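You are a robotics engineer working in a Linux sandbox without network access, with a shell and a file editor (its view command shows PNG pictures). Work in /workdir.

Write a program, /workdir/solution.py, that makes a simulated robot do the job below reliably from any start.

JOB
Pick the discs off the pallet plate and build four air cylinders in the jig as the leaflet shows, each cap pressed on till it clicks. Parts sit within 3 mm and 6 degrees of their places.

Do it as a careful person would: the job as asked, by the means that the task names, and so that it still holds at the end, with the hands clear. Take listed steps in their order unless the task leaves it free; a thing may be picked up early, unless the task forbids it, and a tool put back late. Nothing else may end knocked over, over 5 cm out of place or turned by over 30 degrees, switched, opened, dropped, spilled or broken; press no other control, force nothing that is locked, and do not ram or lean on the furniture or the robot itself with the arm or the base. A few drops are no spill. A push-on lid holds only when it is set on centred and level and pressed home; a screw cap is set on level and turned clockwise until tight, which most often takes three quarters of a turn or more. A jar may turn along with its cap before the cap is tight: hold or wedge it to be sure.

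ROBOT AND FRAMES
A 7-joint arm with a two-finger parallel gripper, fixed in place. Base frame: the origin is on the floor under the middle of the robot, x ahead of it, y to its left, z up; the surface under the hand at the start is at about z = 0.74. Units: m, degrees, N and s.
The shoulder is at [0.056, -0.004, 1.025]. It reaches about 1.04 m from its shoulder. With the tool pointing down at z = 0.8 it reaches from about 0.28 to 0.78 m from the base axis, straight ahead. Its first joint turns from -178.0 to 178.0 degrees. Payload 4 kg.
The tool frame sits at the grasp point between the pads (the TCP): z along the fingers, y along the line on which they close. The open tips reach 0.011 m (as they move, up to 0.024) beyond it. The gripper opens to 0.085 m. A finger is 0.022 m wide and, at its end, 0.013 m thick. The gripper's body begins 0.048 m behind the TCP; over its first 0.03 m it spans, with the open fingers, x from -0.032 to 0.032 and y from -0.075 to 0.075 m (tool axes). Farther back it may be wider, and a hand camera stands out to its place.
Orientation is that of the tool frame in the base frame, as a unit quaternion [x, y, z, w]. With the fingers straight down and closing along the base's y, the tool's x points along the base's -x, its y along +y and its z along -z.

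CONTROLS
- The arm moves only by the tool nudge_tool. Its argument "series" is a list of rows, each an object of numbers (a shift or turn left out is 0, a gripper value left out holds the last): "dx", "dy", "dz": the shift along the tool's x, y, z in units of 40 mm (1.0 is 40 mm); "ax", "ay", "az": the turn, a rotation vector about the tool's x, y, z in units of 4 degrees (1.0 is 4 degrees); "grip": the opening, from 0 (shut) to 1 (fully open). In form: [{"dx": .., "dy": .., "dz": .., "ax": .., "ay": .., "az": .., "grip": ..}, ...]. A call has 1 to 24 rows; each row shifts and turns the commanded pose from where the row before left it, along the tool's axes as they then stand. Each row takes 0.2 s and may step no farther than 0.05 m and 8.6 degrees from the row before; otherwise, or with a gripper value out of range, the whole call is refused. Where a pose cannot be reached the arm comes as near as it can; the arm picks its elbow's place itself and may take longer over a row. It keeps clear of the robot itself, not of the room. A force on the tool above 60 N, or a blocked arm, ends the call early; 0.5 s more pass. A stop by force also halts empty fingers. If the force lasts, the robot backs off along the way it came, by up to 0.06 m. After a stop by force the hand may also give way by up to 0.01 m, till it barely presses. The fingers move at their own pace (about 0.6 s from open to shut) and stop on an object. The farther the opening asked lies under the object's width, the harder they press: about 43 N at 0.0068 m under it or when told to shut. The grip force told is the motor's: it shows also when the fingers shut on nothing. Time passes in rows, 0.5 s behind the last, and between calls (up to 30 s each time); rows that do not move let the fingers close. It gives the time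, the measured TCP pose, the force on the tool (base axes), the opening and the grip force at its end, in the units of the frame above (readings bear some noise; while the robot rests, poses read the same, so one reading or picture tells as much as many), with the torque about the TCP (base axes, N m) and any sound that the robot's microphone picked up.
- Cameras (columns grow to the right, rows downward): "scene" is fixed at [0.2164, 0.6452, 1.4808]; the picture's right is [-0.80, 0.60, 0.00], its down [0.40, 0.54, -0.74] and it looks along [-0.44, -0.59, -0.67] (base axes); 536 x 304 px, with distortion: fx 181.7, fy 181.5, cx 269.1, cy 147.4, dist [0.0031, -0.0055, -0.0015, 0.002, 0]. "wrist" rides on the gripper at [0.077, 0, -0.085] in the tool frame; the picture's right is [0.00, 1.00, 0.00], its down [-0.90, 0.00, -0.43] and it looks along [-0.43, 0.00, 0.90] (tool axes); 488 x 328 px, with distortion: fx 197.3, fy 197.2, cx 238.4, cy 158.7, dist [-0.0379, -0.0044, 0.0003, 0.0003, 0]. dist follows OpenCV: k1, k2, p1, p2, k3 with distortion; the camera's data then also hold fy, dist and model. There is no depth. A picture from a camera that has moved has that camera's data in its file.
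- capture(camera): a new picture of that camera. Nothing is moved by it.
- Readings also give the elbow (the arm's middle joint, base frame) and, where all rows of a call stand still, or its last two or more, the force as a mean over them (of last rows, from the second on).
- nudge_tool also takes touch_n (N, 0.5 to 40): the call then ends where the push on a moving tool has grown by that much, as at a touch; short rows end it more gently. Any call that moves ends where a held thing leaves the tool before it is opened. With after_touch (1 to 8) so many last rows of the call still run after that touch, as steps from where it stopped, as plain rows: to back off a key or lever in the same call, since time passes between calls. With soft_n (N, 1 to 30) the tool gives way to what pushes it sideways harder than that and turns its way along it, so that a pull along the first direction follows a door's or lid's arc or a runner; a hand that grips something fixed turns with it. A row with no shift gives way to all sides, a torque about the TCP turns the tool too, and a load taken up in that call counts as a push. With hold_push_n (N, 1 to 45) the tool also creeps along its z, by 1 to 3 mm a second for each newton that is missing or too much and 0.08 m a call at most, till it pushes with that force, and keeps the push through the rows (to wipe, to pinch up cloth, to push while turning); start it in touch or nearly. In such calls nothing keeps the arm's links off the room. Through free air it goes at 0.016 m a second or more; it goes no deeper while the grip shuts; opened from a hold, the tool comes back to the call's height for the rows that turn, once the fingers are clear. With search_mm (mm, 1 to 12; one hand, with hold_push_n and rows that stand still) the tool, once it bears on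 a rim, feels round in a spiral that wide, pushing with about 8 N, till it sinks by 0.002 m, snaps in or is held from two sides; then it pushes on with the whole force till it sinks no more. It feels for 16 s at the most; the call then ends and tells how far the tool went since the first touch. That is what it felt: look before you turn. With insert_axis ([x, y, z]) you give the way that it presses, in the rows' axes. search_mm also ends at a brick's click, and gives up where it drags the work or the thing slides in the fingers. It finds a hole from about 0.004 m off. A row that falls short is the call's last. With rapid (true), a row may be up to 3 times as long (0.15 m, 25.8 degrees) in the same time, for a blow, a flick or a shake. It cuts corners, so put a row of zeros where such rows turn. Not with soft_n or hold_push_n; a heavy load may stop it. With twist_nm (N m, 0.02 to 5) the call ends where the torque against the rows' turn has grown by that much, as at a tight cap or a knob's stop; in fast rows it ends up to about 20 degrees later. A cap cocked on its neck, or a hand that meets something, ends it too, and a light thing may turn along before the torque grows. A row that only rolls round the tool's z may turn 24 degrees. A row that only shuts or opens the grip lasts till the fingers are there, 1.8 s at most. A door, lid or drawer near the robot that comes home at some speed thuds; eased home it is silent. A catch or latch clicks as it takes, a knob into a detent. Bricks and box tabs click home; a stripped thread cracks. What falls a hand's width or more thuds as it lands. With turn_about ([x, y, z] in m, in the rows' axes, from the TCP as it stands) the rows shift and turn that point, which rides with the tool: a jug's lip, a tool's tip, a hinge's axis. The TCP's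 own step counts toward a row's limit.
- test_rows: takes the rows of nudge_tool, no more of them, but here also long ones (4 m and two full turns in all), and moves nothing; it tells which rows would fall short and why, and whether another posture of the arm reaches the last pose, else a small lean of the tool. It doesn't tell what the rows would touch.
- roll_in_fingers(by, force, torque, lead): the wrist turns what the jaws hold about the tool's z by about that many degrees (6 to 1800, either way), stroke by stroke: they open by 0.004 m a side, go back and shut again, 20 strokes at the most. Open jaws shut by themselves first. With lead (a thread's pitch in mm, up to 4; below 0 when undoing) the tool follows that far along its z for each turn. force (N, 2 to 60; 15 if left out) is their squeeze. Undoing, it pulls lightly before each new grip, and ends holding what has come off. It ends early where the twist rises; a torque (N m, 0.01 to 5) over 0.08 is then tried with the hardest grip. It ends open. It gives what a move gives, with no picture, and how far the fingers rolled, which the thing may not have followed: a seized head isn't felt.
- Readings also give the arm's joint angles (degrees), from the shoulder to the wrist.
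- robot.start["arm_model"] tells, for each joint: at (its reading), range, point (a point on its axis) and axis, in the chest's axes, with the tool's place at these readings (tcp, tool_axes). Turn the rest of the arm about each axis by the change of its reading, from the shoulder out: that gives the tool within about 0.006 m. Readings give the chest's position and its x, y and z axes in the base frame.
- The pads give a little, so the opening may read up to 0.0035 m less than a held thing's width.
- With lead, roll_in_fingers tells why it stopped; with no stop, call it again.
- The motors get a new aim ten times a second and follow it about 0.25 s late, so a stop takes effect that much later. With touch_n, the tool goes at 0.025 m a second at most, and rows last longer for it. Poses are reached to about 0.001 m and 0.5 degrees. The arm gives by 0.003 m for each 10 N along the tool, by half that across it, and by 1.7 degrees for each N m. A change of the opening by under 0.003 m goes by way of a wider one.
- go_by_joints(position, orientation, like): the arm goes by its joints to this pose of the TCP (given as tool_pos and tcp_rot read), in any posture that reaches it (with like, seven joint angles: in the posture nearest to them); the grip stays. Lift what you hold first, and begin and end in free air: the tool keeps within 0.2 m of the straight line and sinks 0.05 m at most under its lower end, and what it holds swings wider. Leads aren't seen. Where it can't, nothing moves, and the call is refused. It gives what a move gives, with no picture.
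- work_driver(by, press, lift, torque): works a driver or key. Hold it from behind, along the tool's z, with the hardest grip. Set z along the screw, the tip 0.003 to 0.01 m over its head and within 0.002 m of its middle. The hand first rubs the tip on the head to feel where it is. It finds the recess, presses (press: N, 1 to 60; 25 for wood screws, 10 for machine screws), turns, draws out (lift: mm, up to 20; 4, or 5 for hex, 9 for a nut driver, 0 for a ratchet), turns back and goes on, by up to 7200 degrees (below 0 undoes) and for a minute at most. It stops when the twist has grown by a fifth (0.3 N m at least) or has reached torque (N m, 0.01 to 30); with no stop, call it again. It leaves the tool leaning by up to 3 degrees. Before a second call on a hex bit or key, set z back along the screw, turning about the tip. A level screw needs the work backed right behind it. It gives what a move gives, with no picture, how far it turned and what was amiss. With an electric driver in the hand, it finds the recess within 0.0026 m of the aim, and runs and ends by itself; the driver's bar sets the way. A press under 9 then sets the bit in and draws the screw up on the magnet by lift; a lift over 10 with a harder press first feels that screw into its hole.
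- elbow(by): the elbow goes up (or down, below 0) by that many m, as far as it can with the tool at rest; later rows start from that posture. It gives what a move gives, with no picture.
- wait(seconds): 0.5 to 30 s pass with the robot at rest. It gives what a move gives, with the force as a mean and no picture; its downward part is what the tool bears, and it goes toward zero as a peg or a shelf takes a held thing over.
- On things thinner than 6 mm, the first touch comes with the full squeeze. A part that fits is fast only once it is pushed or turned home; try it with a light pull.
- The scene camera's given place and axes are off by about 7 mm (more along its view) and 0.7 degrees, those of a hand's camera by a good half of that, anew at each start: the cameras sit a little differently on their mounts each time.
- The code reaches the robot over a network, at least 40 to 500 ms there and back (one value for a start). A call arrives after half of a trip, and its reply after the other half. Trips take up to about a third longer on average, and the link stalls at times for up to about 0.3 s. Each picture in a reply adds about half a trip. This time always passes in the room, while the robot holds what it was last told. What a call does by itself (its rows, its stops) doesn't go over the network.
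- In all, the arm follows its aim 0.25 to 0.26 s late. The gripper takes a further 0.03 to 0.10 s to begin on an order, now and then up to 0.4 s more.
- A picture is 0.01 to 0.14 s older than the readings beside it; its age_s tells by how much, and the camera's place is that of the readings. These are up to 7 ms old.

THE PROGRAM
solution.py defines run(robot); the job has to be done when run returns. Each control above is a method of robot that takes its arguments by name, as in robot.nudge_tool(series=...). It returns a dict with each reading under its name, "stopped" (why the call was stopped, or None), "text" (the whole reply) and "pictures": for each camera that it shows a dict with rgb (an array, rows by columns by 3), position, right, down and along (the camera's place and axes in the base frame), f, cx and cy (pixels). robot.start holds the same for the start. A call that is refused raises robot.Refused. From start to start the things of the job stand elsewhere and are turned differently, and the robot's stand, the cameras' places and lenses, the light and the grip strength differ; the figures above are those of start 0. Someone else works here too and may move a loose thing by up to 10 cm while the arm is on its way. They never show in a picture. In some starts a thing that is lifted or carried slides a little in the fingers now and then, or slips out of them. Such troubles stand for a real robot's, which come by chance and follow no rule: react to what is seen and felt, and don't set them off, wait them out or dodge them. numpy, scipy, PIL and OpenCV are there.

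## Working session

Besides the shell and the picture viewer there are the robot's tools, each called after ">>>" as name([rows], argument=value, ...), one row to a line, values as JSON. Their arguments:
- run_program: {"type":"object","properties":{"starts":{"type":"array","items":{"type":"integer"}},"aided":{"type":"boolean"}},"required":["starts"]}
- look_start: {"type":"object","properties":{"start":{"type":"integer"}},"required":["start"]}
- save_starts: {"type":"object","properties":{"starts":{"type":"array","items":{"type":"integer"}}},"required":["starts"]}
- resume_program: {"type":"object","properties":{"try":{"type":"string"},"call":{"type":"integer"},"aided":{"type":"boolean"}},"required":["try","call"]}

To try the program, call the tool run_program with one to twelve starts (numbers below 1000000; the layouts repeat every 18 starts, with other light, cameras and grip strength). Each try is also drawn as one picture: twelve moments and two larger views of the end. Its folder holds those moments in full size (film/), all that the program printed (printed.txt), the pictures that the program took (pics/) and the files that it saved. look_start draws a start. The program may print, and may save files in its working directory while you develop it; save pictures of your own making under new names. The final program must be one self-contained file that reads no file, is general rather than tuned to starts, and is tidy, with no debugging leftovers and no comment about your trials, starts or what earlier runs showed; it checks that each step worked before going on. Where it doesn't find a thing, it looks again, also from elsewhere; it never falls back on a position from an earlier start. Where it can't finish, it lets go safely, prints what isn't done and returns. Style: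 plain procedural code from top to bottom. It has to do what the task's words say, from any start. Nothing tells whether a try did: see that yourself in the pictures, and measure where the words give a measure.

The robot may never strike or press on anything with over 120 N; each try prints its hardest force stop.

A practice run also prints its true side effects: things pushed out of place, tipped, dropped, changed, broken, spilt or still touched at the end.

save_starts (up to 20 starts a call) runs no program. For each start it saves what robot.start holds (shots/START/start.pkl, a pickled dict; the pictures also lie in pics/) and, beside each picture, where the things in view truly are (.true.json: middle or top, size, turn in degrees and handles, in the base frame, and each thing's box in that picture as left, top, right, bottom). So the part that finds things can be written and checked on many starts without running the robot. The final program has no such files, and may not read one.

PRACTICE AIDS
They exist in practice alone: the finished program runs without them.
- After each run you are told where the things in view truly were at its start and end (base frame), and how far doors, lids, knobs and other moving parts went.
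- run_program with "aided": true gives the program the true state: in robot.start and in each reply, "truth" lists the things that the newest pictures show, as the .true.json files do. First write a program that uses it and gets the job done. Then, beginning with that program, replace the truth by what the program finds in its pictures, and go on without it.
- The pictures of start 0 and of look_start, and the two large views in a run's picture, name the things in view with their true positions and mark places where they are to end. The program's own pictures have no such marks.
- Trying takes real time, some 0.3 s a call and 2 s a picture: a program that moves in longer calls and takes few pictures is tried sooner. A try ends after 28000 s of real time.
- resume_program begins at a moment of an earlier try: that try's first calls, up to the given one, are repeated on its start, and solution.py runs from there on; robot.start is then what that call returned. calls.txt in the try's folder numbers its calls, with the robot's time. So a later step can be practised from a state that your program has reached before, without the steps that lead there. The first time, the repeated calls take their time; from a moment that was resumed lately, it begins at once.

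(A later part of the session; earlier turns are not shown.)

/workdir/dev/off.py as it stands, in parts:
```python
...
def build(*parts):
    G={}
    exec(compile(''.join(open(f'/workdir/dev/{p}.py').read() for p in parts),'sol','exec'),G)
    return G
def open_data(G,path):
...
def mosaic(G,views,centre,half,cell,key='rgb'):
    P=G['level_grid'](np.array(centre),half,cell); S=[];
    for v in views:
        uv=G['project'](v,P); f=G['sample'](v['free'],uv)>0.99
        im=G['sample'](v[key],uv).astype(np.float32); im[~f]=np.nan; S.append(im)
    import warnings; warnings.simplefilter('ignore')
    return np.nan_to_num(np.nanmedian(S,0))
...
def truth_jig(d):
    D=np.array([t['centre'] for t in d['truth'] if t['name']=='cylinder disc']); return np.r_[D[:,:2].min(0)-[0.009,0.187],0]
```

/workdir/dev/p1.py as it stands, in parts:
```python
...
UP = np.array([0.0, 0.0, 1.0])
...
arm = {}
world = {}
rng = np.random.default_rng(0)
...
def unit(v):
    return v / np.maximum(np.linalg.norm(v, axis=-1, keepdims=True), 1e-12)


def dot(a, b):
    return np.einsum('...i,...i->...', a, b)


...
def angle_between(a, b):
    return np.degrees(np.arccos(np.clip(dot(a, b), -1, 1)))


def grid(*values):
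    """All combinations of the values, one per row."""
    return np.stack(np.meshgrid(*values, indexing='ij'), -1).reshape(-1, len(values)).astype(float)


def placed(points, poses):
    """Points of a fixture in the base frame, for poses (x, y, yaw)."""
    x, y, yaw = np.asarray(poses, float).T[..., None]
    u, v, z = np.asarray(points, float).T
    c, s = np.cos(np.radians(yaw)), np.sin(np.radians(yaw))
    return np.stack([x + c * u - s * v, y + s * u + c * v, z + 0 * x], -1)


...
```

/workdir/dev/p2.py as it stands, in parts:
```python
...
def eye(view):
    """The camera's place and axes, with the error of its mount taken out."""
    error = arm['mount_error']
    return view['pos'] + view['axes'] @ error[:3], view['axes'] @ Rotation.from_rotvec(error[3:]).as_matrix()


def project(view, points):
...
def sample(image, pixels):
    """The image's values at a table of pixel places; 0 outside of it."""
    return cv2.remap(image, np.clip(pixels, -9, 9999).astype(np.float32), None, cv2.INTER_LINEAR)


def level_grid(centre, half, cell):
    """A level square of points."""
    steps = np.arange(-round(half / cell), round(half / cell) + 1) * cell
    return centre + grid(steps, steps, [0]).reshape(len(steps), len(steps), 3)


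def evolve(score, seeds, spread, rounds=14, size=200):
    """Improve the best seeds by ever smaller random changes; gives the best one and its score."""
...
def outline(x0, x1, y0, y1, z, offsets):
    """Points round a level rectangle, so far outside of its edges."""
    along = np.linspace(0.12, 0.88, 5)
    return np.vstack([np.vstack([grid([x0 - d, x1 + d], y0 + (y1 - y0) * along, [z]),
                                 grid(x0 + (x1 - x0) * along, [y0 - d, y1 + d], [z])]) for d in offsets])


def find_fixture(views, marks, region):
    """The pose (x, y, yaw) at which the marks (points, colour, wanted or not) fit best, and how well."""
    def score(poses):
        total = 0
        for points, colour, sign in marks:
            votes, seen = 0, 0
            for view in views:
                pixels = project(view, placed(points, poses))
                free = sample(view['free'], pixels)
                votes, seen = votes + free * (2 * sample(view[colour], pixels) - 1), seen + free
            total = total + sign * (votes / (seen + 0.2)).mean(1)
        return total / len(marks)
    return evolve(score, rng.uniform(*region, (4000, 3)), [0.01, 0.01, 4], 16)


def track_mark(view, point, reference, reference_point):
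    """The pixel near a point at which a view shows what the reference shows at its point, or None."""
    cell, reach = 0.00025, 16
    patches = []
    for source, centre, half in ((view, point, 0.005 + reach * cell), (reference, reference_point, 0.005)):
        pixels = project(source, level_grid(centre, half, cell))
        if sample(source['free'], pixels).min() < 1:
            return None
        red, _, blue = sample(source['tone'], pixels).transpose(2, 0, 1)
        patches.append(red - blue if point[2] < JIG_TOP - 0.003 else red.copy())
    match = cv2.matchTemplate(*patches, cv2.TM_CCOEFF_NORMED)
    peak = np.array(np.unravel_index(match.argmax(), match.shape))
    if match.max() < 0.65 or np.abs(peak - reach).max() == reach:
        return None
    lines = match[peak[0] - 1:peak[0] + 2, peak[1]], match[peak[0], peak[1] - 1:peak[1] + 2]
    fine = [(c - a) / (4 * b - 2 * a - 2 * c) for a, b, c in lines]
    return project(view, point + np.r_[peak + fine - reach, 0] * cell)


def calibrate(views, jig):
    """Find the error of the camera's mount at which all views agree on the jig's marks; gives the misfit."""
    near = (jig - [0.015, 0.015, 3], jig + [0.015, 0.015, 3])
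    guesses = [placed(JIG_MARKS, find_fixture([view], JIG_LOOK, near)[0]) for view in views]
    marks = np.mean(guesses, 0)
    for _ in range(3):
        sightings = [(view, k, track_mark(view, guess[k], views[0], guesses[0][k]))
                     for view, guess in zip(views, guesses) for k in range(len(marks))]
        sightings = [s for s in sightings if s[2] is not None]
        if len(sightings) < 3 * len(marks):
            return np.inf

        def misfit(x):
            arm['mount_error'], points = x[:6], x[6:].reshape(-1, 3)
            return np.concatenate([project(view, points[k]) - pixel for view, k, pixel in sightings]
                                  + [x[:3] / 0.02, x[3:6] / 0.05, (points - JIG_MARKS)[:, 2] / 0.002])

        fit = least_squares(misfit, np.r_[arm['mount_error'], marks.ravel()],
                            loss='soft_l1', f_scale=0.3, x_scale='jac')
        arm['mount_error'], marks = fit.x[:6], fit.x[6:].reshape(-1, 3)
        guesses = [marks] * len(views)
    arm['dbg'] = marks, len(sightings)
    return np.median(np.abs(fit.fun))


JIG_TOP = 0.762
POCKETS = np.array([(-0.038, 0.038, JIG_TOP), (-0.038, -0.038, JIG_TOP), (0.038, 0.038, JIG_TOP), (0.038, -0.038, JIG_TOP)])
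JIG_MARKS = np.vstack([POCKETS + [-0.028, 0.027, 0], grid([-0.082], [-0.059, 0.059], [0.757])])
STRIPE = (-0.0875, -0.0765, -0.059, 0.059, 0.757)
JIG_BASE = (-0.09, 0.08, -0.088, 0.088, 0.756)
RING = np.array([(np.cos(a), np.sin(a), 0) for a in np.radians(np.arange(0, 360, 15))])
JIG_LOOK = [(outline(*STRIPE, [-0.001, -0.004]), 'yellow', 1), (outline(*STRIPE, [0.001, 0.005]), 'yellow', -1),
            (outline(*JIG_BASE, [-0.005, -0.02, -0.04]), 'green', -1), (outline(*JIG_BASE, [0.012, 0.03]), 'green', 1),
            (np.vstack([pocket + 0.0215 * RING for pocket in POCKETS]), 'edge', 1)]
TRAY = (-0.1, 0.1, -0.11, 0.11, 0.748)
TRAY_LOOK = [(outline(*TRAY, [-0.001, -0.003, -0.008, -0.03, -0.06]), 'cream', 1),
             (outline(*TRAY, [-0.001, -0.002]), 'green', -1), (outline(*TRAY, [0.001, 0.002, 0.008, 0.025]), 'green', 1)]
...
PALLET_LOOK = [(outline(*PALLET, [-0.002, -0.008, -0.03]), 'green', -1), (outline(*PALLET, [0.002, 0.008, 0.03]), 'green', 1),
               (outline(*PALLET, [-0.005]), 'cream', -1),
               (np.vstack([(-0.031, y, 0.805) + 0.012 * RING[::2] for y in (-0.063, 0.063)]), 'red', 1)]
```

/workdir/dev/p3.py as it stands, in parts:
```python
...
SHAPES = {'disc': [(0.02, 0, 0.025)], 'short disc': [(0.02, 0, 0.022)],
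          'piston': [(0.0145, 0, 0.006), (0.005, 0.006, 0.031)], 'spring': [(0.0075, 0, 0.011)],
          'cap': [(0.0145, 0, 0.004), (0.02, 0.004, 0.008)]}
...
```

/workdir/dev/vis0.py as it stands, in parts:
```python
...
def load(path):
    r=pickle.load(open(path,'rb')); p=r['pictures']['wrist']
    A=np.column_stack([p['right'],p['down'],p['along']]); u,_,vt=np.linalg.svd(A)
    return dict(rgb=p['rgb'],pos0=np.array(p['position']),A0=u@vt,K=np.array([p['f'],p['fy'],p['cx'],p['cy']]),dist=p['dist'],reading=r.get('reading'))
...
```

```bash
cd /workdir && python3 - <<'EOF'
s=open('dev/p2.py').read()
a=s.index("def calibrate("); b=s.index("JIG_TOP = 0.762")
s=s[:a]+'''def adjust_mount(sightings, marks):
    """Fit the camera's mount and the marks' places to sightings (view, mark's number, pixel)."""
    def misfit(x):
        arm['mount_error'], points = x[:6], x[6:].reshape(-1, 3)
        return np.concatenate([project(view, points[k]) - pixel for view, k, pixel in sightings]
                              + [x[:3] / 0.02, x[3:6] / 0.03, (points - JIG_MARKS)[:, 2] / 0.002])

    fit = least_squares(misfit, np.r_[arm['mount_error'], marks.ravel()], loss='soft_l1', f_scale=0.3, x_scale='jac')
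    arm['mount_error'] = fit.x[:6]
    return fit.x[6:].reshape(-1, 3), np.median(np.abs(fit.fun[:2 * len(sightings)]))


def calibrate(views):
    """Find the error of the camera's mount at which all views agree on the jig; tells whether they do."""
    for reach in (0.02, 0.008):
        near = world['jig'] + np.outer([-1, 1], [reach, reach, 3])
        poses = [find_fixture([view], JIG_LOOK, near)[0] for view in views]
        sightings = [(view, k, pixel) for view, pose in zip(views, poses)
                     for k, pixel in enumerate(project(view, placed(JIG_MARKS, pose)))]
        marks, _ = adjust_mount(sightings, placed(JIG_MARKS, world['jig']))
        world['jig'] = find_fixture(views, JIG_LOOK, near)[0]
    for _ in range(2):
        sightings = []
        for k, mark in enumerate(marks):
            tracks = [[(view, k, track_mark(view, reference, mark)) for view in views] for reference in views]
            sightings += max(([s for s in track if s[2] is not None] for track in tracks), key=len)
        if len(sightings) < 3 * len(marks):
            return False
        marks, misfit = adjust_mount(sightings, marks)
    arm['dbg'] = marks, len(sightings), misfit
    return misfit < 0.25


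'''+s[b:]
s=s.replace('''def track_mark(view, point, reference, reference_point):
    """The pixel near a point at which a view shows what the reference shows at its point, or None."""
    cell, reach = 0.00025, 16''','''def track_mark(view, reference, point):
    """The pixel at which a view shows what the reference shows at a point of the jig, or None."""
    cell, reach = 0.00025, 12''')
s=s.replace("""    for source, centre, half in ((view, point, 0.005 + reach * cell), (reference, reference_point, 0.005)):
        pixels = project(source, level_grid(centre, half, cell))
        if sample(source['free'], pixels).min() < 1:""","""    for source, half in ((view, 0.005 + reach * cell), (reference, 0.005)):
        pixels = project(source, level_grid(point, half, cell))
        if sample(source['free'], pixels).mean() < 0.9:""")
open('dev/p2.py','w').write(s)
EOF
cat > dev/p4.py <<'EOF'


# ---------------------------------------------------------------- parts

BORES = {'disc': (0.015, 0.025), 'short disc': (0.015, 0.022), 'spring': (0.0057, 0.011), 'cap': (0.0055, 0.008)}


def edge_table(shape):
    """Samples of a shape's edges as rows: radius, height, angle, which face (0 for a flank), length, is a bore."""
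    drums, rows = SHAPES[shape], []
    rims = [(radius, z, face, 0) for radius, low, high in drums for z, face in ((low, -1), (high, 1))
            if not any(other[0] > radius and z in other[1:] for other in drums)]
    if shape in BORES:
        rims.append((*BORES[shape], 1, 1))
    if shape in ('spring', 'cap'):
        rims.append((BORES[shape][0], 0, -1, 1))
    for radius, z, face, bore in rims:
        count = 32 if radius > 0.01 else 16
        rows += [(radius, z, 2 * np.pi * (k + 0.5) / count, face, 2 * np.pi * radius / count, bore) for k in range(count)]
    for radius, low, high in drums:
        count = int(np.ceil((high - low) / 0.003))
        rows += [(radius, low + (k + 0.5) * (high - low) / count, side, 0, (high - low) / count, 0)
                 for side in (-1, 1) for k in range(count)]
    return np.array(rows).T


def contour(shape, poses, origin):
    """A shape's edges as seen from a place: points, outward normals, visible lengths, which are outline."""
    radius, z, angle, face, length, bore = edge_table(shape)
    middle = SHAPES[shape][-1][2] / 2
    centre, axis = poses[:, None, :3], unit(poses[:, None, 3:])
    rise = dot(origin - centre, axis)
    across = origin - centre - rise[..., None] * axis
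    span, front = np.linalg.norm(across, axis=-1), unit(across)
    angle = np.where(face == 0, angle * np.arccos(radius / np.maximum(span, radius)), angle)
    cos, sin = np.cos(angle), np.sin(angle)
    radial = cos[..., None] * front + sin[..., None] * np.cross(axis, front)
    points = centre + radius[:, None] * radial + (z - middle)[:, None] * axis
    wall, lid = (span * cos > radius) & (bore == 0), face * (rise + middle - z) > 0
    seen = np.where(face == 0, span > radius, wall | lid)
    for other, low, high in SHAPES[shape]:
        t = (np.clip(z, low, high) - z) / (rise + middle - z + 1e-9)
        seen &= (t <= 0) | (np.hypot((1 - t) * radius * cos + t * span, (1 - t) * radius * sin) > other)
    normals = np.cross(np.where((face == 0)[:, None], axis, np.cross(axis, radial)), unit(points - origin))
    lengths = seen * length * np.linalg.norm(normals, axis=-1)
    normals = unit(normals) * np.sign(dot(normals, radial + face[:, None] * axis))[..., None]
    return points, normals, lengths, ((face == 0) | (wall != lid)) & (bore == 0)


def likeness(shape, colour, poses, views, width):
    """How well the views show a part's edges, and its colour inside of them, at each pose."""
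    total, weight = 0, 1e-9
    for view in views:
        origin = eye(view)[0]
        points, normals, lengths, outer = contour(shape, poses, origin)
        step = width * np.linalg.norm(poses[0, :3] - origin) / view['lens'][0]
        inside, outside = project(view, points - step * normals), project(view, points + step * normals)
        contrast = np.linalg.norm(sample(view['shade'], inside) - sample(view['shade'], outside), axis=-1)
        value = contrast / (contrast + 0.15) + 0.5 * outer * (sample(view[colour], inside) - sample(view[colour], outside))
        free = sample(view['free'], outside) * sample(view['free'], inside)
        total, weight = total + (lengths * free * value).sum(1), weight + (lengths * (0.15 + 0.85 * free)).sum(1)
    return total / weight


def depth_below(shape, axes):
    """How far a part's lowest point lies under its centre, for each direction of its axis."""
    drums, upward = SHAPES[shape], unit(axes)[..., 2]
    return np.max([radius * np.sqrt(1 - upward ** 2 + 1e-12) - (z - drums[-1][2] / 2) * upward
                   for radius, low, high in drums for z in (low, high)], 0)


def fit_upright(shape, colour, views, near, reach):
    """The best pose of a part standing upright with its centre at the height of near, and its likeness."""
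    def poses(spots):
        return np.c_[spots, np.tile(np.r_[near[2], UP], (len(spots), 1))]

    steps = np.linspace(-reach, reach, 2 * int(reach / 0.0015) + 1)
    seeds = near[:2] + grid(steps, steps)
    spot = seeds[likeness(shape, colour, poses(seeds), views, 1.5).argmax()]
    spot, value = evolve(lambda x: likeness(shape, colour, poses(x), views, 0.8),
                         spot + rng.normal(0, 0.001, (40, 2)), 0.0005, 6, 40)
    return poses(spot[None])[0], value


def fit_free(shape, colour, views, seeds):
    """The best pose of a part in any attitude, and its likeness."""
    spread = np.repeat([0.002, 0.15], 3)
    pose, _ = evolve(lambda x: likeness(shape, colour, x, views, 1.8), seeds, spread, 8, 240)
    pose[3:] = unit(pose[3:])
    pose, value = evolve(lambda x: likeness(shape, colour, x, views, 0.8),
                         pose + rng.normal(size=(200, 6)) * spread / 2.5, spread / 4, 14, 120)
    return np.r_[pose[:3], unit(pose[3:])], value


def scattered(shape, near, reach, floors, count=1500):
    """Poses of a part lying any way round near a point, on one of the floors."""
    axes = unit(rng.normal(size=(count, 3)) + UP * rng.choice([0, 2, 6], (count, 1)))
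    heights = rng.choice(floors, count) + depth_below(shape, axes) + rng.uniform(0, 0.002, count)
    return np.c_[near[:2] + rng.normal(0, reach / 2, (count, 2)), heights, axes]
EOF
cat > dev/t3.py <<'EOF'
exec(open('/workdir/dev/off.py').read())
G=build('p1','p2','p3'); globals().update(G)
cache=pickle.load(open('dev/cache.pkl','rb')) if len(sys.argv)>1 else {}
for p in sorted(glob.glob('runs/*/data.pkl')):
    if p<'runs/013' or p in cache or p=='runs/014_start43/data.pkl': continue
    d=open_data(G,p); T=truth_jig(d)
    world['jig'],v0=find_fixture([d['home']],JIG_LOOK,([0.3,-0.35,-30],[0.85,0.35,30]))
    t=time.time(); m=calibrate(d['cal']); J,v=find_fixture(d['cal'],JIG_LOOK,world['jig']+np.outer([-1,1],[.005,.005,2]))
    print(p[9:16],'%.2f %.1fs'%(v0,time.time()-t),m,np.array(arm.get('dbg',[0,0])[1:]).round(2),(arm['mount_error']*[1e3,1e3,1e3,57,57,57]).round(1),((J-T)*[1e3,1e3,1]).round(1),end=' ')
    R=(J-[.3,.6,30],J+[.4,.6,30]); W={'jig':J}
    for name,L,region in (('tray',TRAY_LOOK,R),('pallet',PALLET_LOOK,R),('leaflet',LEAFLET_LOOK,(J+[.1,-.3,-20],J+[.35,.3,20]))):
        W[name],v=find_fixture(d['survey'][:5]+d['cal'][1::2],L,region); print('%.2f'%v,end=' ')
    print(((arm['dbg'][0]-placed(JIG_MARKS,T))[:4,:2].mean(0)*1000).round(1) if m else ''); cache[p]=(arm['mount_error'],W)
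pickle.dump(cache,open('dev/cache.pkl','wb'))
EOF
python3 dev/t3.py
cat > dev/t8.py <<'EOF'
exec(open('/workdir/dev/off.py').read())
G=build('p1','p2','p3','p4'); globals().update(G)
cache=pickle.load(open('dev/cache.pkl','rb'))
for p in list(cache)[:int(sys.argv[1])]:
    d=open_data(G,p); arm['mount_error']=cache[p][0]; print(p)
    for c in d['close']:
        T=c['truth']; P=np.array(T['centre']); V=c['views']
        shape={'cylinder disc':'disc','rod piston':'piston','cylinder cap':'cap','return spring':'spring'}[T['name']]
        if T['size'][2]==0.022: shape='short disc'
        if shape=='disc': col='red' if P[0]-cache[p][1]['jig'][0]<0.04 else 'silver'
        elif shape=='piston': col='black' if np.mean([sample(v['black'],project(v,P[None,None])) for v in V])>0.4 else 'silver'
        else: col={'short disc':'black','cap':'blue','spring':'silver'}[shape]
        floor=0.786 if 'disc' in shape else (0.748 if T['foot_top_z'][0]>0.745 else 0.74)
        t=time.time(); u,vu=fit_upright(shape,col,V,np.r_[P[:2]+0.003,floor+SHAPES[shape][-1][2]/2],0.008); t1=time.time()-t
        f,vf=fit_free(shape,col,V,scattered(shape,P+0.003,0.008,[floor]))
        print(' %-10s %-6s tilt %2d | up'%(shape,col,T['tilt']),((u[:2]-P[:2])*1e3).round(1),'%.2f | free'%vu,((f[:3]-P)*1e3).round(1),'%3.0f %.2f'%(angle_between(f[3:],UP),vf),'%.1f %.1f'%(t1,time.time()-t))
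EOF
python3 dev/t8.py 2
```

```text
start30 0.69 13.5s True [30.    0.09] [ 2.6  1.  -2.   0.1  0.2  0.2] [-1.4 -0.7 -0.2] 0.68 0.79 0.78 [-1.2 -1.3]
start31 0.66 10.7s True [31.    0.09] [ 1.2  2.1  7.4 -0.6  0.3 -0.1] [-0.9 -0.7 -0.5] 0.72 0.77 0.77 [-1.1 -2.3]
start32 0.61 10.8s True [29.    0.12] [ 2.6  2.7 -0.8  0.3  0.1  0. ] [-1.5 -0.4 -0.2] 0.71 0.78 0.76 [-0.5 -0.8]
start35 0.54 10.0s True [27.    0.07] [ 4.4 -4.3  8.  -0.  -0.1 -0.2] [-1.1 -0.5  0. ] 0.71 0.71 0.78 [-0.8  0.4]
start38 0.60 8.8s True [31.    0.08] [-5.8  2.5  6.8  0.1  0.4  0.1] [-0.9 -0.5 -0.2] 0.74 0.71 0.72 [-1.1 -1.3]
start40 0.57 11.4s True [32.    0.09] [ 0.3  0.7 -5.6 -0.3  0.2  0.2] [-0.8 -1.1 -0.5] 0.75 0.68 0.75 [-0.7 -1. ]
start42 0.62 11.1s True [31.    0.08] [-0.7  1.5  0.8 -0.2 -0.1  0.2] [-1.  -0.4 -0.3] 0.76 0.69 0.76 [-0.8 -0.7]
start44 0.65 9.6s True [30.    0.09] [-2.3 -0.5  1.4 -0.1 -0.1  0.1] [-1.3 -0.7 -0.2] 0.72 0.80 0.73 [-1.6 -1.8]
start47 0.66 14.2s True [31.   0.1] [ 2.8  0.4 -1.8  0.1  0.4  0.1] [-1.  -0.3 -0.5] 0.75 0.78 0.78 [-0.1 -0.6]
runs/013_start30/data.pkl
 spring     silver tilt  0 | up [-0.2 -0.3] 0.64 | free [-0.3 -0.2  0.4]   4 0.66 0.1 1.4
 short disc black  tilt  0 | up [-0.5  0. ] 0.58 | free [-0.   0.9  0.4] 175 0.64 0.1 1.4
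 disc       red    tilt  0 | up [-0.  -0.5] 0.65 | free [-0.1  0.6 -0.5]   5 0.69 0.1 1.4
 disc       red    tilt  0 | up [ 0.1 -1. ] 0.63 | free [ 0.3 -0.1 -1.1]   3 0.69 0.1 1.8
 disc       silver tilt  0 | up [ 0.4 -0. ] 0.47 | free [ 0.1 -0.5  0.1]   3 0.50 0.1 1.4
 spring     silver tilt  0 | up [-0.1 -0.4] 0.65 | free [-0.1 -0.7  0.2]   5 0.67 0.1 1.3
 cap        blue   tilt  0 | up [-0.5  0.1] 0.73 | free [-0.4  0.1  1.5]   1 0.76 0.2 3.8
 spring     silver tilt 90 | up [-0.3 -1. ] 0.42 | free [-0.2 -1.3  0.6] 100 0.57 0.1 1.4
 spring     silver tilt  0 | up [-0.2  0.5] 0.51 | free [ 1.3  0.4 -1.2]  36 0.54 0.1 2.8
 piston     silver tilt  0 | up [0.2 0. ] 0.61 | free [ 0.2 -0.   0.2]   0 0.62 0.2 1.9
 cap        blue   tilt  8 | up [-0.7  0.3] 0.69 | free [-0.2  0.1 -0.1]   7 0.77 0.2 2.5
 cap        blue   tilt  0 | up [-0.6 -0.1] 0.76 | free [-0.4  0.1  0.5]   2 0.77 0.2 2.5
 piston     silver tilt 33 | up [10.3  0.6] 0.39 | free [ 0.6 -0.  -0.7]  31 0.57 0.2 2.0
 piston     black  tilt  0 | up [-0.2 -0.5] 0.59 | free [-0.2 -0.4 -0.4]   1 0.62 0.2 1.9
 cap        blue   tilt  0 | up [ 0.1 -0.8] 0.78 | free [-0.5 -0.4  2.4]   3 0.84 0.2 2.4
 piston     black  tilt  0 | up [0.8 0.3] 0.66 | free [ 2.5  0.3 -3.1]   1 0.71 0.2 2.4
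runs/013_start31/data.pkl
 piston     black  tilt  0 | up [-0.1 -0.5] 0.50 | free [-0.1 -0.5 -0.2]   1 0.52 0.2 1.9
 spring     silver tilt  0 | up [ 0.5 -0.1] 0.60 | free [ 0.4 -0.   0.4]   3 0.61 0.1 3.8
 cap        blue   tilt  0 | up [ 0.  -0.4] 0.73 | free [ 0.  -0.3  0.7]   3 0.75 0.8 3.4
 short disc black  tilt  0 | up [-0.  -0.9] 0.56 | free [-0.1 -0.5 -0.9] 175 0.72 0.1 2.5
 disc       red    tilt  0 | up [ 0.6 -0.6] 0.61 | free [ 1.  -0.3 -0.3]   5 0.67 0.2 2.4
 disc       red    tilt  0 | up [ 0.2 -0.3] 0.64 | free [ 0.6 -0.2 -0.6] 179 0.74 0.2 2.1
 disc       silver tilt  0 | up [-0.3 -0.6] 0.51 | free [-0.4 -0.7  0.1]   1 0.52 0.2 1.8
 cap        blue   tilt 46 | up [0.8 1. ] 0.38 | free [-0.4 -0.7 -0.3]  44 0.75 0.2 2.7
 piston     silver tilt  0 | up [-0.1 -0.1] 0.57 | free [ 0.1 -0.3  0.2]   1 0.58 0.2 5.0
 cap        blue   tilt  6 | up [ 0.7 -0. ] 0.72 | free [ 0.7 -0.1 -0.3]   4 0.80 0.3 3.9
 spring     silver tilt  0 | up [0.2 0.1] 0.61 | free [-0.1  0.2  1.7]   5 0.65 0.2 2.3
 piston     silver tilt  0 | up [-0.1  0.2] 0.62 | free [-0.1  0.3  0.4]   0 0.62 0.2 4.4
 piston     black  tilt  0 | up [ 0.  -0.6] 0.45 | free [-0.1 -0.7  0.1]   1 0.46 0.2 1.9
 spring     silver tilt 35 | up [0.6 0.3] 0.47 | free [-3.4  0.5 -2. ]  63 0.58 0.1 1.7
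 spring     silver tilt  0 | up [-0.4 -0.5] 0.62 | free [ 0.1 -0.5 -0.5]  91 0.58 0.2 1.8
 cap        blue   tilt  0 | up [ 0.  -0.8] 0.79 | free [-0.5 -0.6  1.2]   4 0.83 0.2 3.5
```

```bash
cd /workdir && cat >> dev/off.py <<'EOF'
def overlay(G,v,shape,pose,half=0.028,n=190,draw=True,centre=None):
    import cv2
    P=pose[:3] if centre is None else centre; uv=G['project'](v,P); o=G['eye'](v)[0]; s=half/np.linalg.norm(P-o)*197*2/n
    M=np.array([[s,0,uv[0]-s*n/2],[0,s,uv[1]-s*n/2]])
    im=cv2.warpAffine(v['rgb'],M,(n,n),flags=cv2.WARP_INVERSE_MAP|cv2.INTER_CUBIC)
    if draw:
        pts,nr,L,outer=G['contour'](shape,pose[None],o)
        for q,l,ou in zip((G['project'](v,pts[0])-M[:,2])/s,L[0],outer[0]):
            if l>0: cv2.circle(im,(int(q[0]*16),int(q[1]*16)),16,(255,0,255) if ou else (255,255,0),-1,cv2.LINE_AA,4)
    return im
def kind_of(G,c,J):
    T=c['truth']; P=np.array(T['centre']); V=c['views']
    shape={'cylinder disc':'disc','rod piston':'piston','cylinder cap':'cap','return spring':'spring'}[T['name']]
    if T['size'][2]==0.022: shape='short disc'
    if shape=='disc': col='red' if P[0]-J[0]<0.04 else 'silver'
    elif shape=='piston': col='black' if np.mean([G['sample'](v['black'],G['project'](v,P[None,None])) for v in V])>0.4 else 'silver'
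    else: col={'short disc':'black','cap':'blue','spring':'silver'}[shape]
    floor=0.786 if 'disc' in shape else (0.748 if T['foot_top_z'][0]>0.745 else 0.74)
    return shape,col,floor,P,V
EOF
cat > dev/t9.py <<'EOF'
exec(open('/workdir/dev/off.py').read())
G=build('p1','p2','p3','p4'); globals().update(G)
cache=pickle.load(open('dev/cache.pkl','rb')); p=list(cache)[0]
d=open_data(G,p); arm['mount_error']=cache[p][0]; cols=[]
for k in (0,8,6,14,15,9,1,2):
    shape,col,floor,P,V=kind_of(G,d['close'][k],cache[p][1]['jig'])
    u,vu=fit_upright(shape,col,V,np.r_[P[:2],floor+SHAPES[shape][-1][2]/2],0.003)
    cols.append(np.vstack([overlay(G,v,shape,u,0.016 if shape=='spring' else 0.028) for v in (V+V)[:3]]))
cv2.imwrite('v/x.png',np.hstack(cols)[...,::-1])
EOF
python3 dev/t9.py
```

```text
(no output)
```

View /workdir/v/x.png

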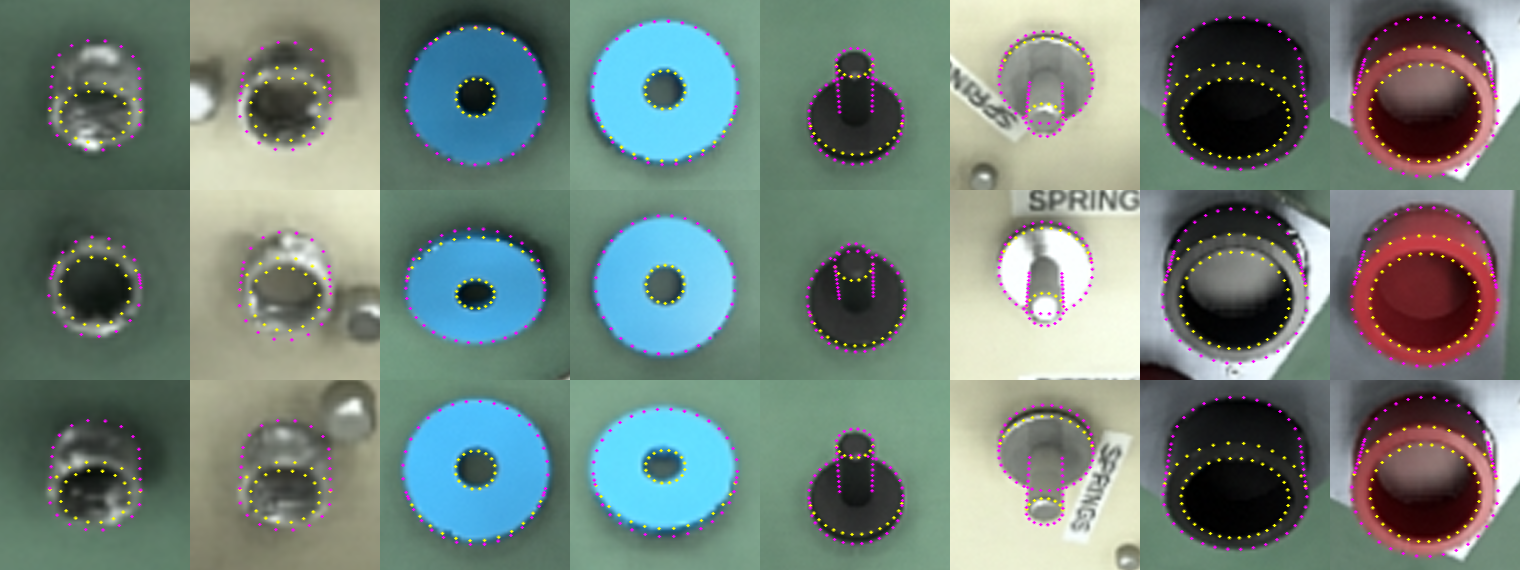

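```bash
cd /workdir && python3 - <<'EOF'
s=open('dev/p4.py').read()
a=s.index("def likeness("); b=s.index("def depth_below")
s=s[:a]+'''def likeness(shape, colour, poses, views, width):
    """How well the views show a part's edges, and its colour inside of them, at each pose."""
    total, weight = 0, 1e-9
    for view in views:
        origin = eye(view)[0]
        points, normals, lengths, outer = contour(shape, poses, origin)
        step = width * np.linalg.norm(poses[0, :3] - origin) / view['lens'][0]
        inside, outside = project(view, points - step * normals), project(view, points + step * normals)
        inner, around = sample(view['shade'], inside), sample(view['shade'], outside)
        contrast = np.sqrt(dot(inner - around, inner - around))
        value = (contrast / (contrast + 0.04 + 0.09 * (inner + around)[..., 1]) - 0.25
                 + 0.5 * outer * (sample(view[colour], inside) - sample(view[colour], outside)))
        free = sample(view['free'], outside) * sample(view['free'], inside)
        total, weight = total + (lengths * free * value).sum(1), weight + max(free.mean(), 0.3)
    return total / weight / (4 * np.pi * max(SHAPES[shape])[0])


'''+s[b:]
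open('dev/p4.py','w').write(s)
EOF
cat > dev/t10.py <<'EOF'
exec(open('/workdir/dev/off.py').read())
G=build('p1','p2','p3','p4'); globals().update(G)
cache=pickle.load(open('dev/cache.pkl','rb')); S={}; PK=[]; PG=[]
SHAPES['pocket']=[(0.0215,0,0)]
for p in list(cache)[:6]:
    d=open_data(G,p); arm['mount_error']=cache[p][0]; T=truth_jig(d)
    PK.append([(fit_upright('pocket','edge',d['cal'],q,0.003)[0][:2]-q[:2])*1e3 for q in placed(POCKETS,T)])
    for c in d['close']:
        shape,col,floor,P,V=kind_of(G,c,T)
        if c['truth']['tilt']==0 and P[0]<0.75:
            u,vu=fit_upright(shape,col,V,np.r_[P[:2],floor+SHAPES[shape][-1][2]/2],0.002)
            if vu>0.15: S.setdefault(shape,[]).append((col,u,[{k:v[k] for k in ('axes','pos','lens','shade','free',col)} for v in V],cache[p][0]))
print(np.mean(PK,0),np.std(PK,0))
def tot(shape):
    r=[]
    for col,u,V,e in S[shape]: arm['mount_error']=e; r.append(likeness(shape,col,u[None],V,0.8)[0]*max(SHAPES[shape])[0])
    return np.mean(r)*1000
def scan(name,shape,vals,setter):
    old=(list(SHAPES[shape]),BORES.get(shape)); o=[]
    for x in vals: setter(x/1000); o.append('%.1f:%.2f'%(x,tot(shape)))
    SHAPES[shape]=old[0]
    if old[1]: BORES[shape]=old[1]
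    print(name,' '.join(o))
st=SHAPES.__setitem__; sb=BORES.__setitem__
scan('spr r','spring',[6.6,6.9,7.2,7.5,7.8],lambda x:st('spring',[(x,0,.011)]))
scan('spr bore','spring',[4.5,4.8,5.1,5.4,5.7,6],lambda x:sb('spring',(x,.011)))
scan('rod','piston',[3.7,4,4.3,4.6,5,5.3],lambda x:st('piston',[(.0145,0,.006),(x,.006,.031)]))
scan('head r','piston',[13.9,14.2,14.5,14.8],lambda x:st('piston',[(x,0,.006),(.005,.006,.031)]))
scan('head t','piston',[3,4,5,6,7],lambda x:st('piston',[(.0145,0,x),(.005,x,.031)]))
scan('cap r','cap',[19.4,19.7,20,20.3],lambda x:st('cap',[(.0145,0,.004),(x,.004,.008)]))
scan('cap t','cap',[3,4,5,6],lambda x:st('cap',[(.0145,0,x),(.02,x,.008)]))
scan('cap bore','cap',[5,5.3,5.6,5.9,6.2],lambda x:sb('cap',(x,.008)))
scan('disc r','disc',[19.4,19.7,20,20.3],lambda x:st('disc',[(x,0,.025)]))
scan('disc bore','disc',[14.4,14.7,15,15.3,15.6,16],lambda x:sb('disc',(x,.025)))
EOF
python3 dev/t10.py
```

```text
[[ 0.2731 -1.2728]
 [-0.9587 -1.1612]
 [ 0.0104 -1.095 ]
 [-0.044   0.3648]] [[0.4312 0.2397]
 [0.6333 0.4073]
 [0.2966 0.3748]
 [1.2372 1.0895]]
spr r 6.6:2.69 6.9:2.75 7.2:2.88 7.5:2.93 7.8:2.75
spr bore 4.5:2.50 4.8:2.63 5.1:2.76 5.4:2.87 5.7:2.93 6.0:2.94
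rod 3.7:4.67 4.0:4.82 4.3:4.97 4.6:5.05 5.0:4.99 5.3:4.81
head r 13.9:4.50 14.2:4.89 14.5:4.99 14.8:4.73
head t 3.0:4.44 4.0:4.71 5.0:4.93 6.0:4.99 7.0:4.74
cap r 19.4:7.21 19.7:7.93 20.0:8.45 20.3:8.58
cap t 3.0:8.38 4.0:8.45 5.0:8.28 6.0:8.10
cap bore 5.0:8.32 5.3:8.41 5.6:8.46 5.9:8.46 6.2:8.40
disc r 19.4:8.49 19.7:8.86 20.0:8.90 20.3:8.51
disc bore 14.4:8.55 14.7:8.79 15.0:8.90 15.3:8.87 15.6:8.68 16.0:8.36
```

```bash
cd /workdir && cat > dev/t11.py <<'EOF'
exec(open('/workdir/dev/off.py').read())
G=build('p1','p2','p3','p4'); globals().update(G)
cache=pickle.load(open('dev/cache.pkl','rb')); A=[];B=[];Y=[]
for p in list(cache):
    d=open_data(G,p); arm['mount_error']=cache[p][0]; T=truth_jig(d); V=[d['cal'][k] for k in (0,2,3,4)]
    A.append(mosaic(G,V,[T[0],T[1],.762],.1,.00025)); B.append(mosaic(G,V,[T[0],T[1],.756],.1,.00025))
    y=mosaic(G,V,[T[0],T[1],.7565],.1,.00025,'yellow'); c=lambda v:(np.flatnonzero(v>.5)[[0,-1]]-400)*.25
    print(p[9:16],c(y[:,200:600].mean(1)),c(y[62:82].mean(0)),c(y[:,200:260].mean(1)).mean()-c(y[:,540:600].mean(1)).mean())
cv2.imwrite('v/x.png',np.hstack([np.median(A,0),np.median(B,0)])[...,::-1].astype(np.uint8))
EOF
python3 dev/t11.py
```

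```text
start30 [-89.75 -82.  ] [-58.25  31.  ] 1.125
start31 [-89. -81.] [-59.  59.] 0.125
start32 [-89.75 -82.  ] [-58.    32.75] 0.625
start35 [-89.   -81.25] [-58.75  53.75] 1.0
start38 [-88.5 -80.5] [-59.   58.5] 0.625
start40 [-88.5 -81.5] [-59.25  58.  ] 0.25
start42 [-88.5  -80.75] [-58.25  58.25] 0.75
start44 [-89. -81.] [-58.75  58.  ] 0.625
start47 [-88.5  -80.75] [-58.25  58.25] 0.625
```

View /workdir/v/x.png

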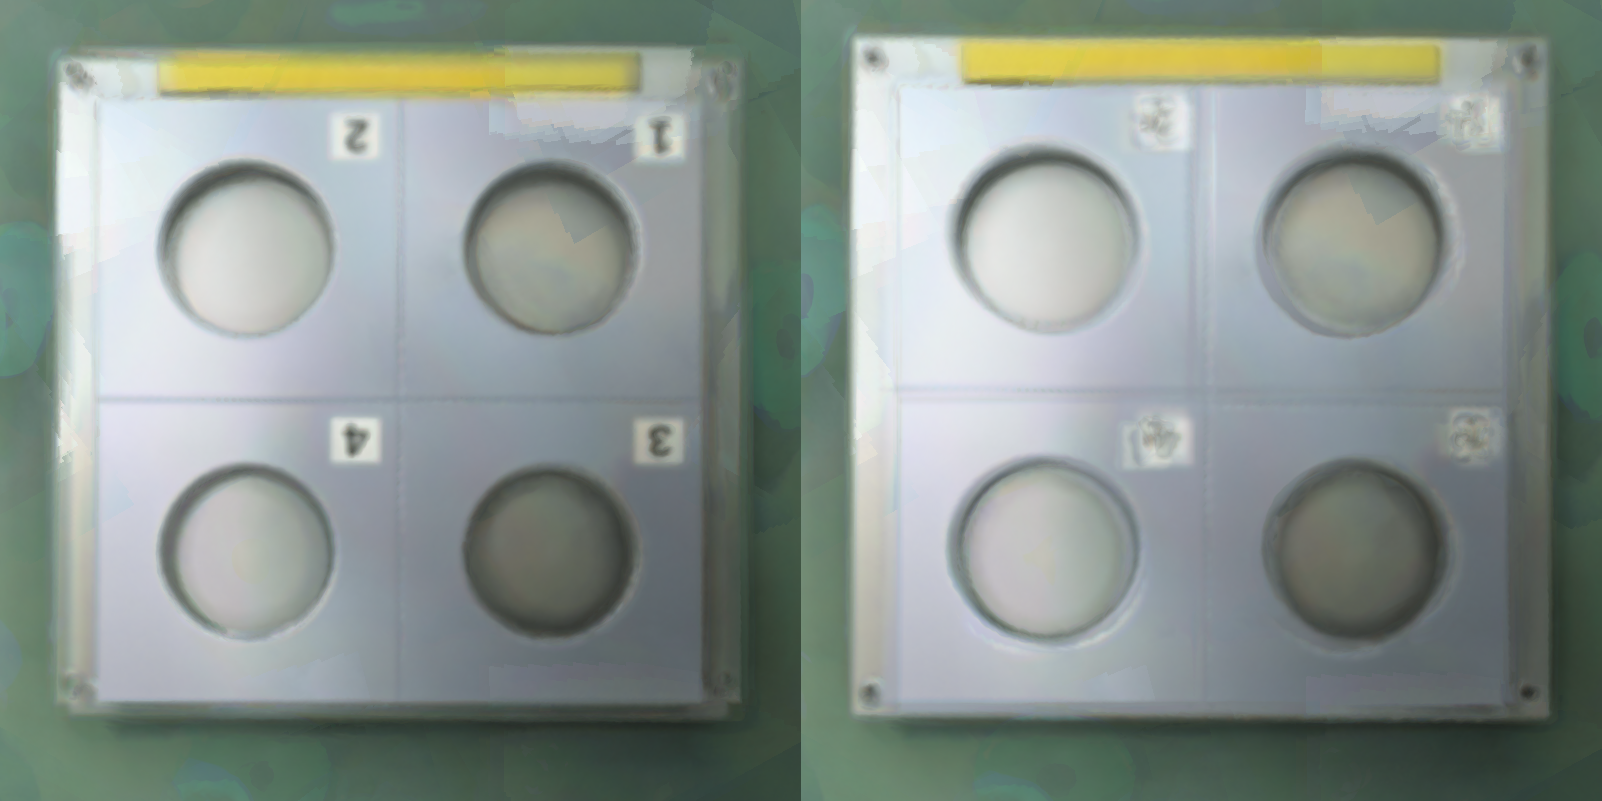

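```bash
cd /workdir
python3 - <<'EOF'
s=open('dev/p2.py').read()
s=s.replace("grid([-0.082], [-0.059, 0.059], [0.757])","grid([-0.085], [-0.0595, 0.0595], [0.7565])")
s=s.replace("STRIPE = (-0.0875, -0.0765, -0.059, 0.059, 0.757)","STRIPE = (-0.09, -0.08, -0.0595, 0.0595, 0.7565)")
s=s.replace("JIG_BASE = (-0.09, 0.08, -0.088, 0.088, 0.756)","JIG_BASE = (-0.0905, 0.08, -0.0875, 0.0875, 0.756)")
s=s.replace("outline(*STRIPE, [-0.001, -0.004])","outline(*STRIPE, [-0.0007, -0.0015, -0.004])").replace("outline(*STRIPE, [0.001, 0.005])","outline(*STRIPE, [0.0007, 0.0015, 0.004])")
s=s.replace("pocket + 0.0215 * RING for pocket in POCKETS","pocket + 0.022 * RING for pocket in POCKETS")
s=s.replace("rng.uniform(*region, (4000, 3))","rng.uniform(*region, (int(np.clip(np.prod(np.ptp(region, axis=0)[:2]) * 15000, 500, 8000)), 3))")
open('dev/p2.py','w').write(s)
s=open('dev/p3.py').read()
s=s.replace("(0.005, 0.006, 0.031)","(0.0048, 0.006, 0.031)")
open('dev/p3.py','w').write(s)
EOF
python3 dev/t3.py
```

```text
start30 0.67 12.6s True [30.    0.07] [ 2.5  0.7 -1.8  0.1  0.2  0.1] [-0.2 -0.3  0. ] 0.68 0.79 0.78 [-0.2 -1. ]
start31 0.68 11.5s True [30.    0.08] [ 1.3  1.9  6.9 -0.6  0.3 -0.2] [ 0.2 -0.5 -0.3] 0.73 0.76 0.78 [ 0.1 -1.1]
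start32 0.59 7.9s True [29.    0.12] [ 2.5  2.7 -0.6  0.3  0.1  0.1] [-0.2 -0.1 -0.1] 0.71 0.78 0.75 [-0.2 -0.3]
start35 0.57 6.9s True [28.   0.1] [ 4.4 -4.2  7.3  0.  -0.1  0.1] [ 0.1 -0.5 -0.2] 0.70 0.71 0.77 [1.3 1.6]
start38 0.63 9.5s True [31.    0.08] [-6.   2.6  5.8  0.1  0.4 -0. ] [ 0.2 -0.3  0.1] 0.74 0.71 0.72 [ 0.5 -1.2]
start40 0.54 8.7s True [31.    0.09] [ 0.2  0.6 -6.  -0.3  0.3  0. ] [ 0.4 -0.9 -0.2] 0.76 0.68 0.75 [ 0.6 -0.2]
start42 0.61 8.0s True [31.    0.07] [-0.8  1.5  0.9 -0.2 -0.1  0.1] [ 0.6 -0.2  0. ] 0.76 0.69 0.76 [ 0.7 -0.1]
start44 0.62 9.3s True [31.    0.08] [-2.2 -0.4  0.8 -0.1 -0.1 -0.1] [-0.  -0.4  0. ] 0.72 0.80 0.73 [ 0. -1.]
start47 0.63 15.3s True [31.    0.09] [ 2.8  0.3 -1.3  0.1  0.4  0.1] [ 0.7  0.  -0.3] 0.75 0.78 0.79 [ 0.7 -0.3]
```

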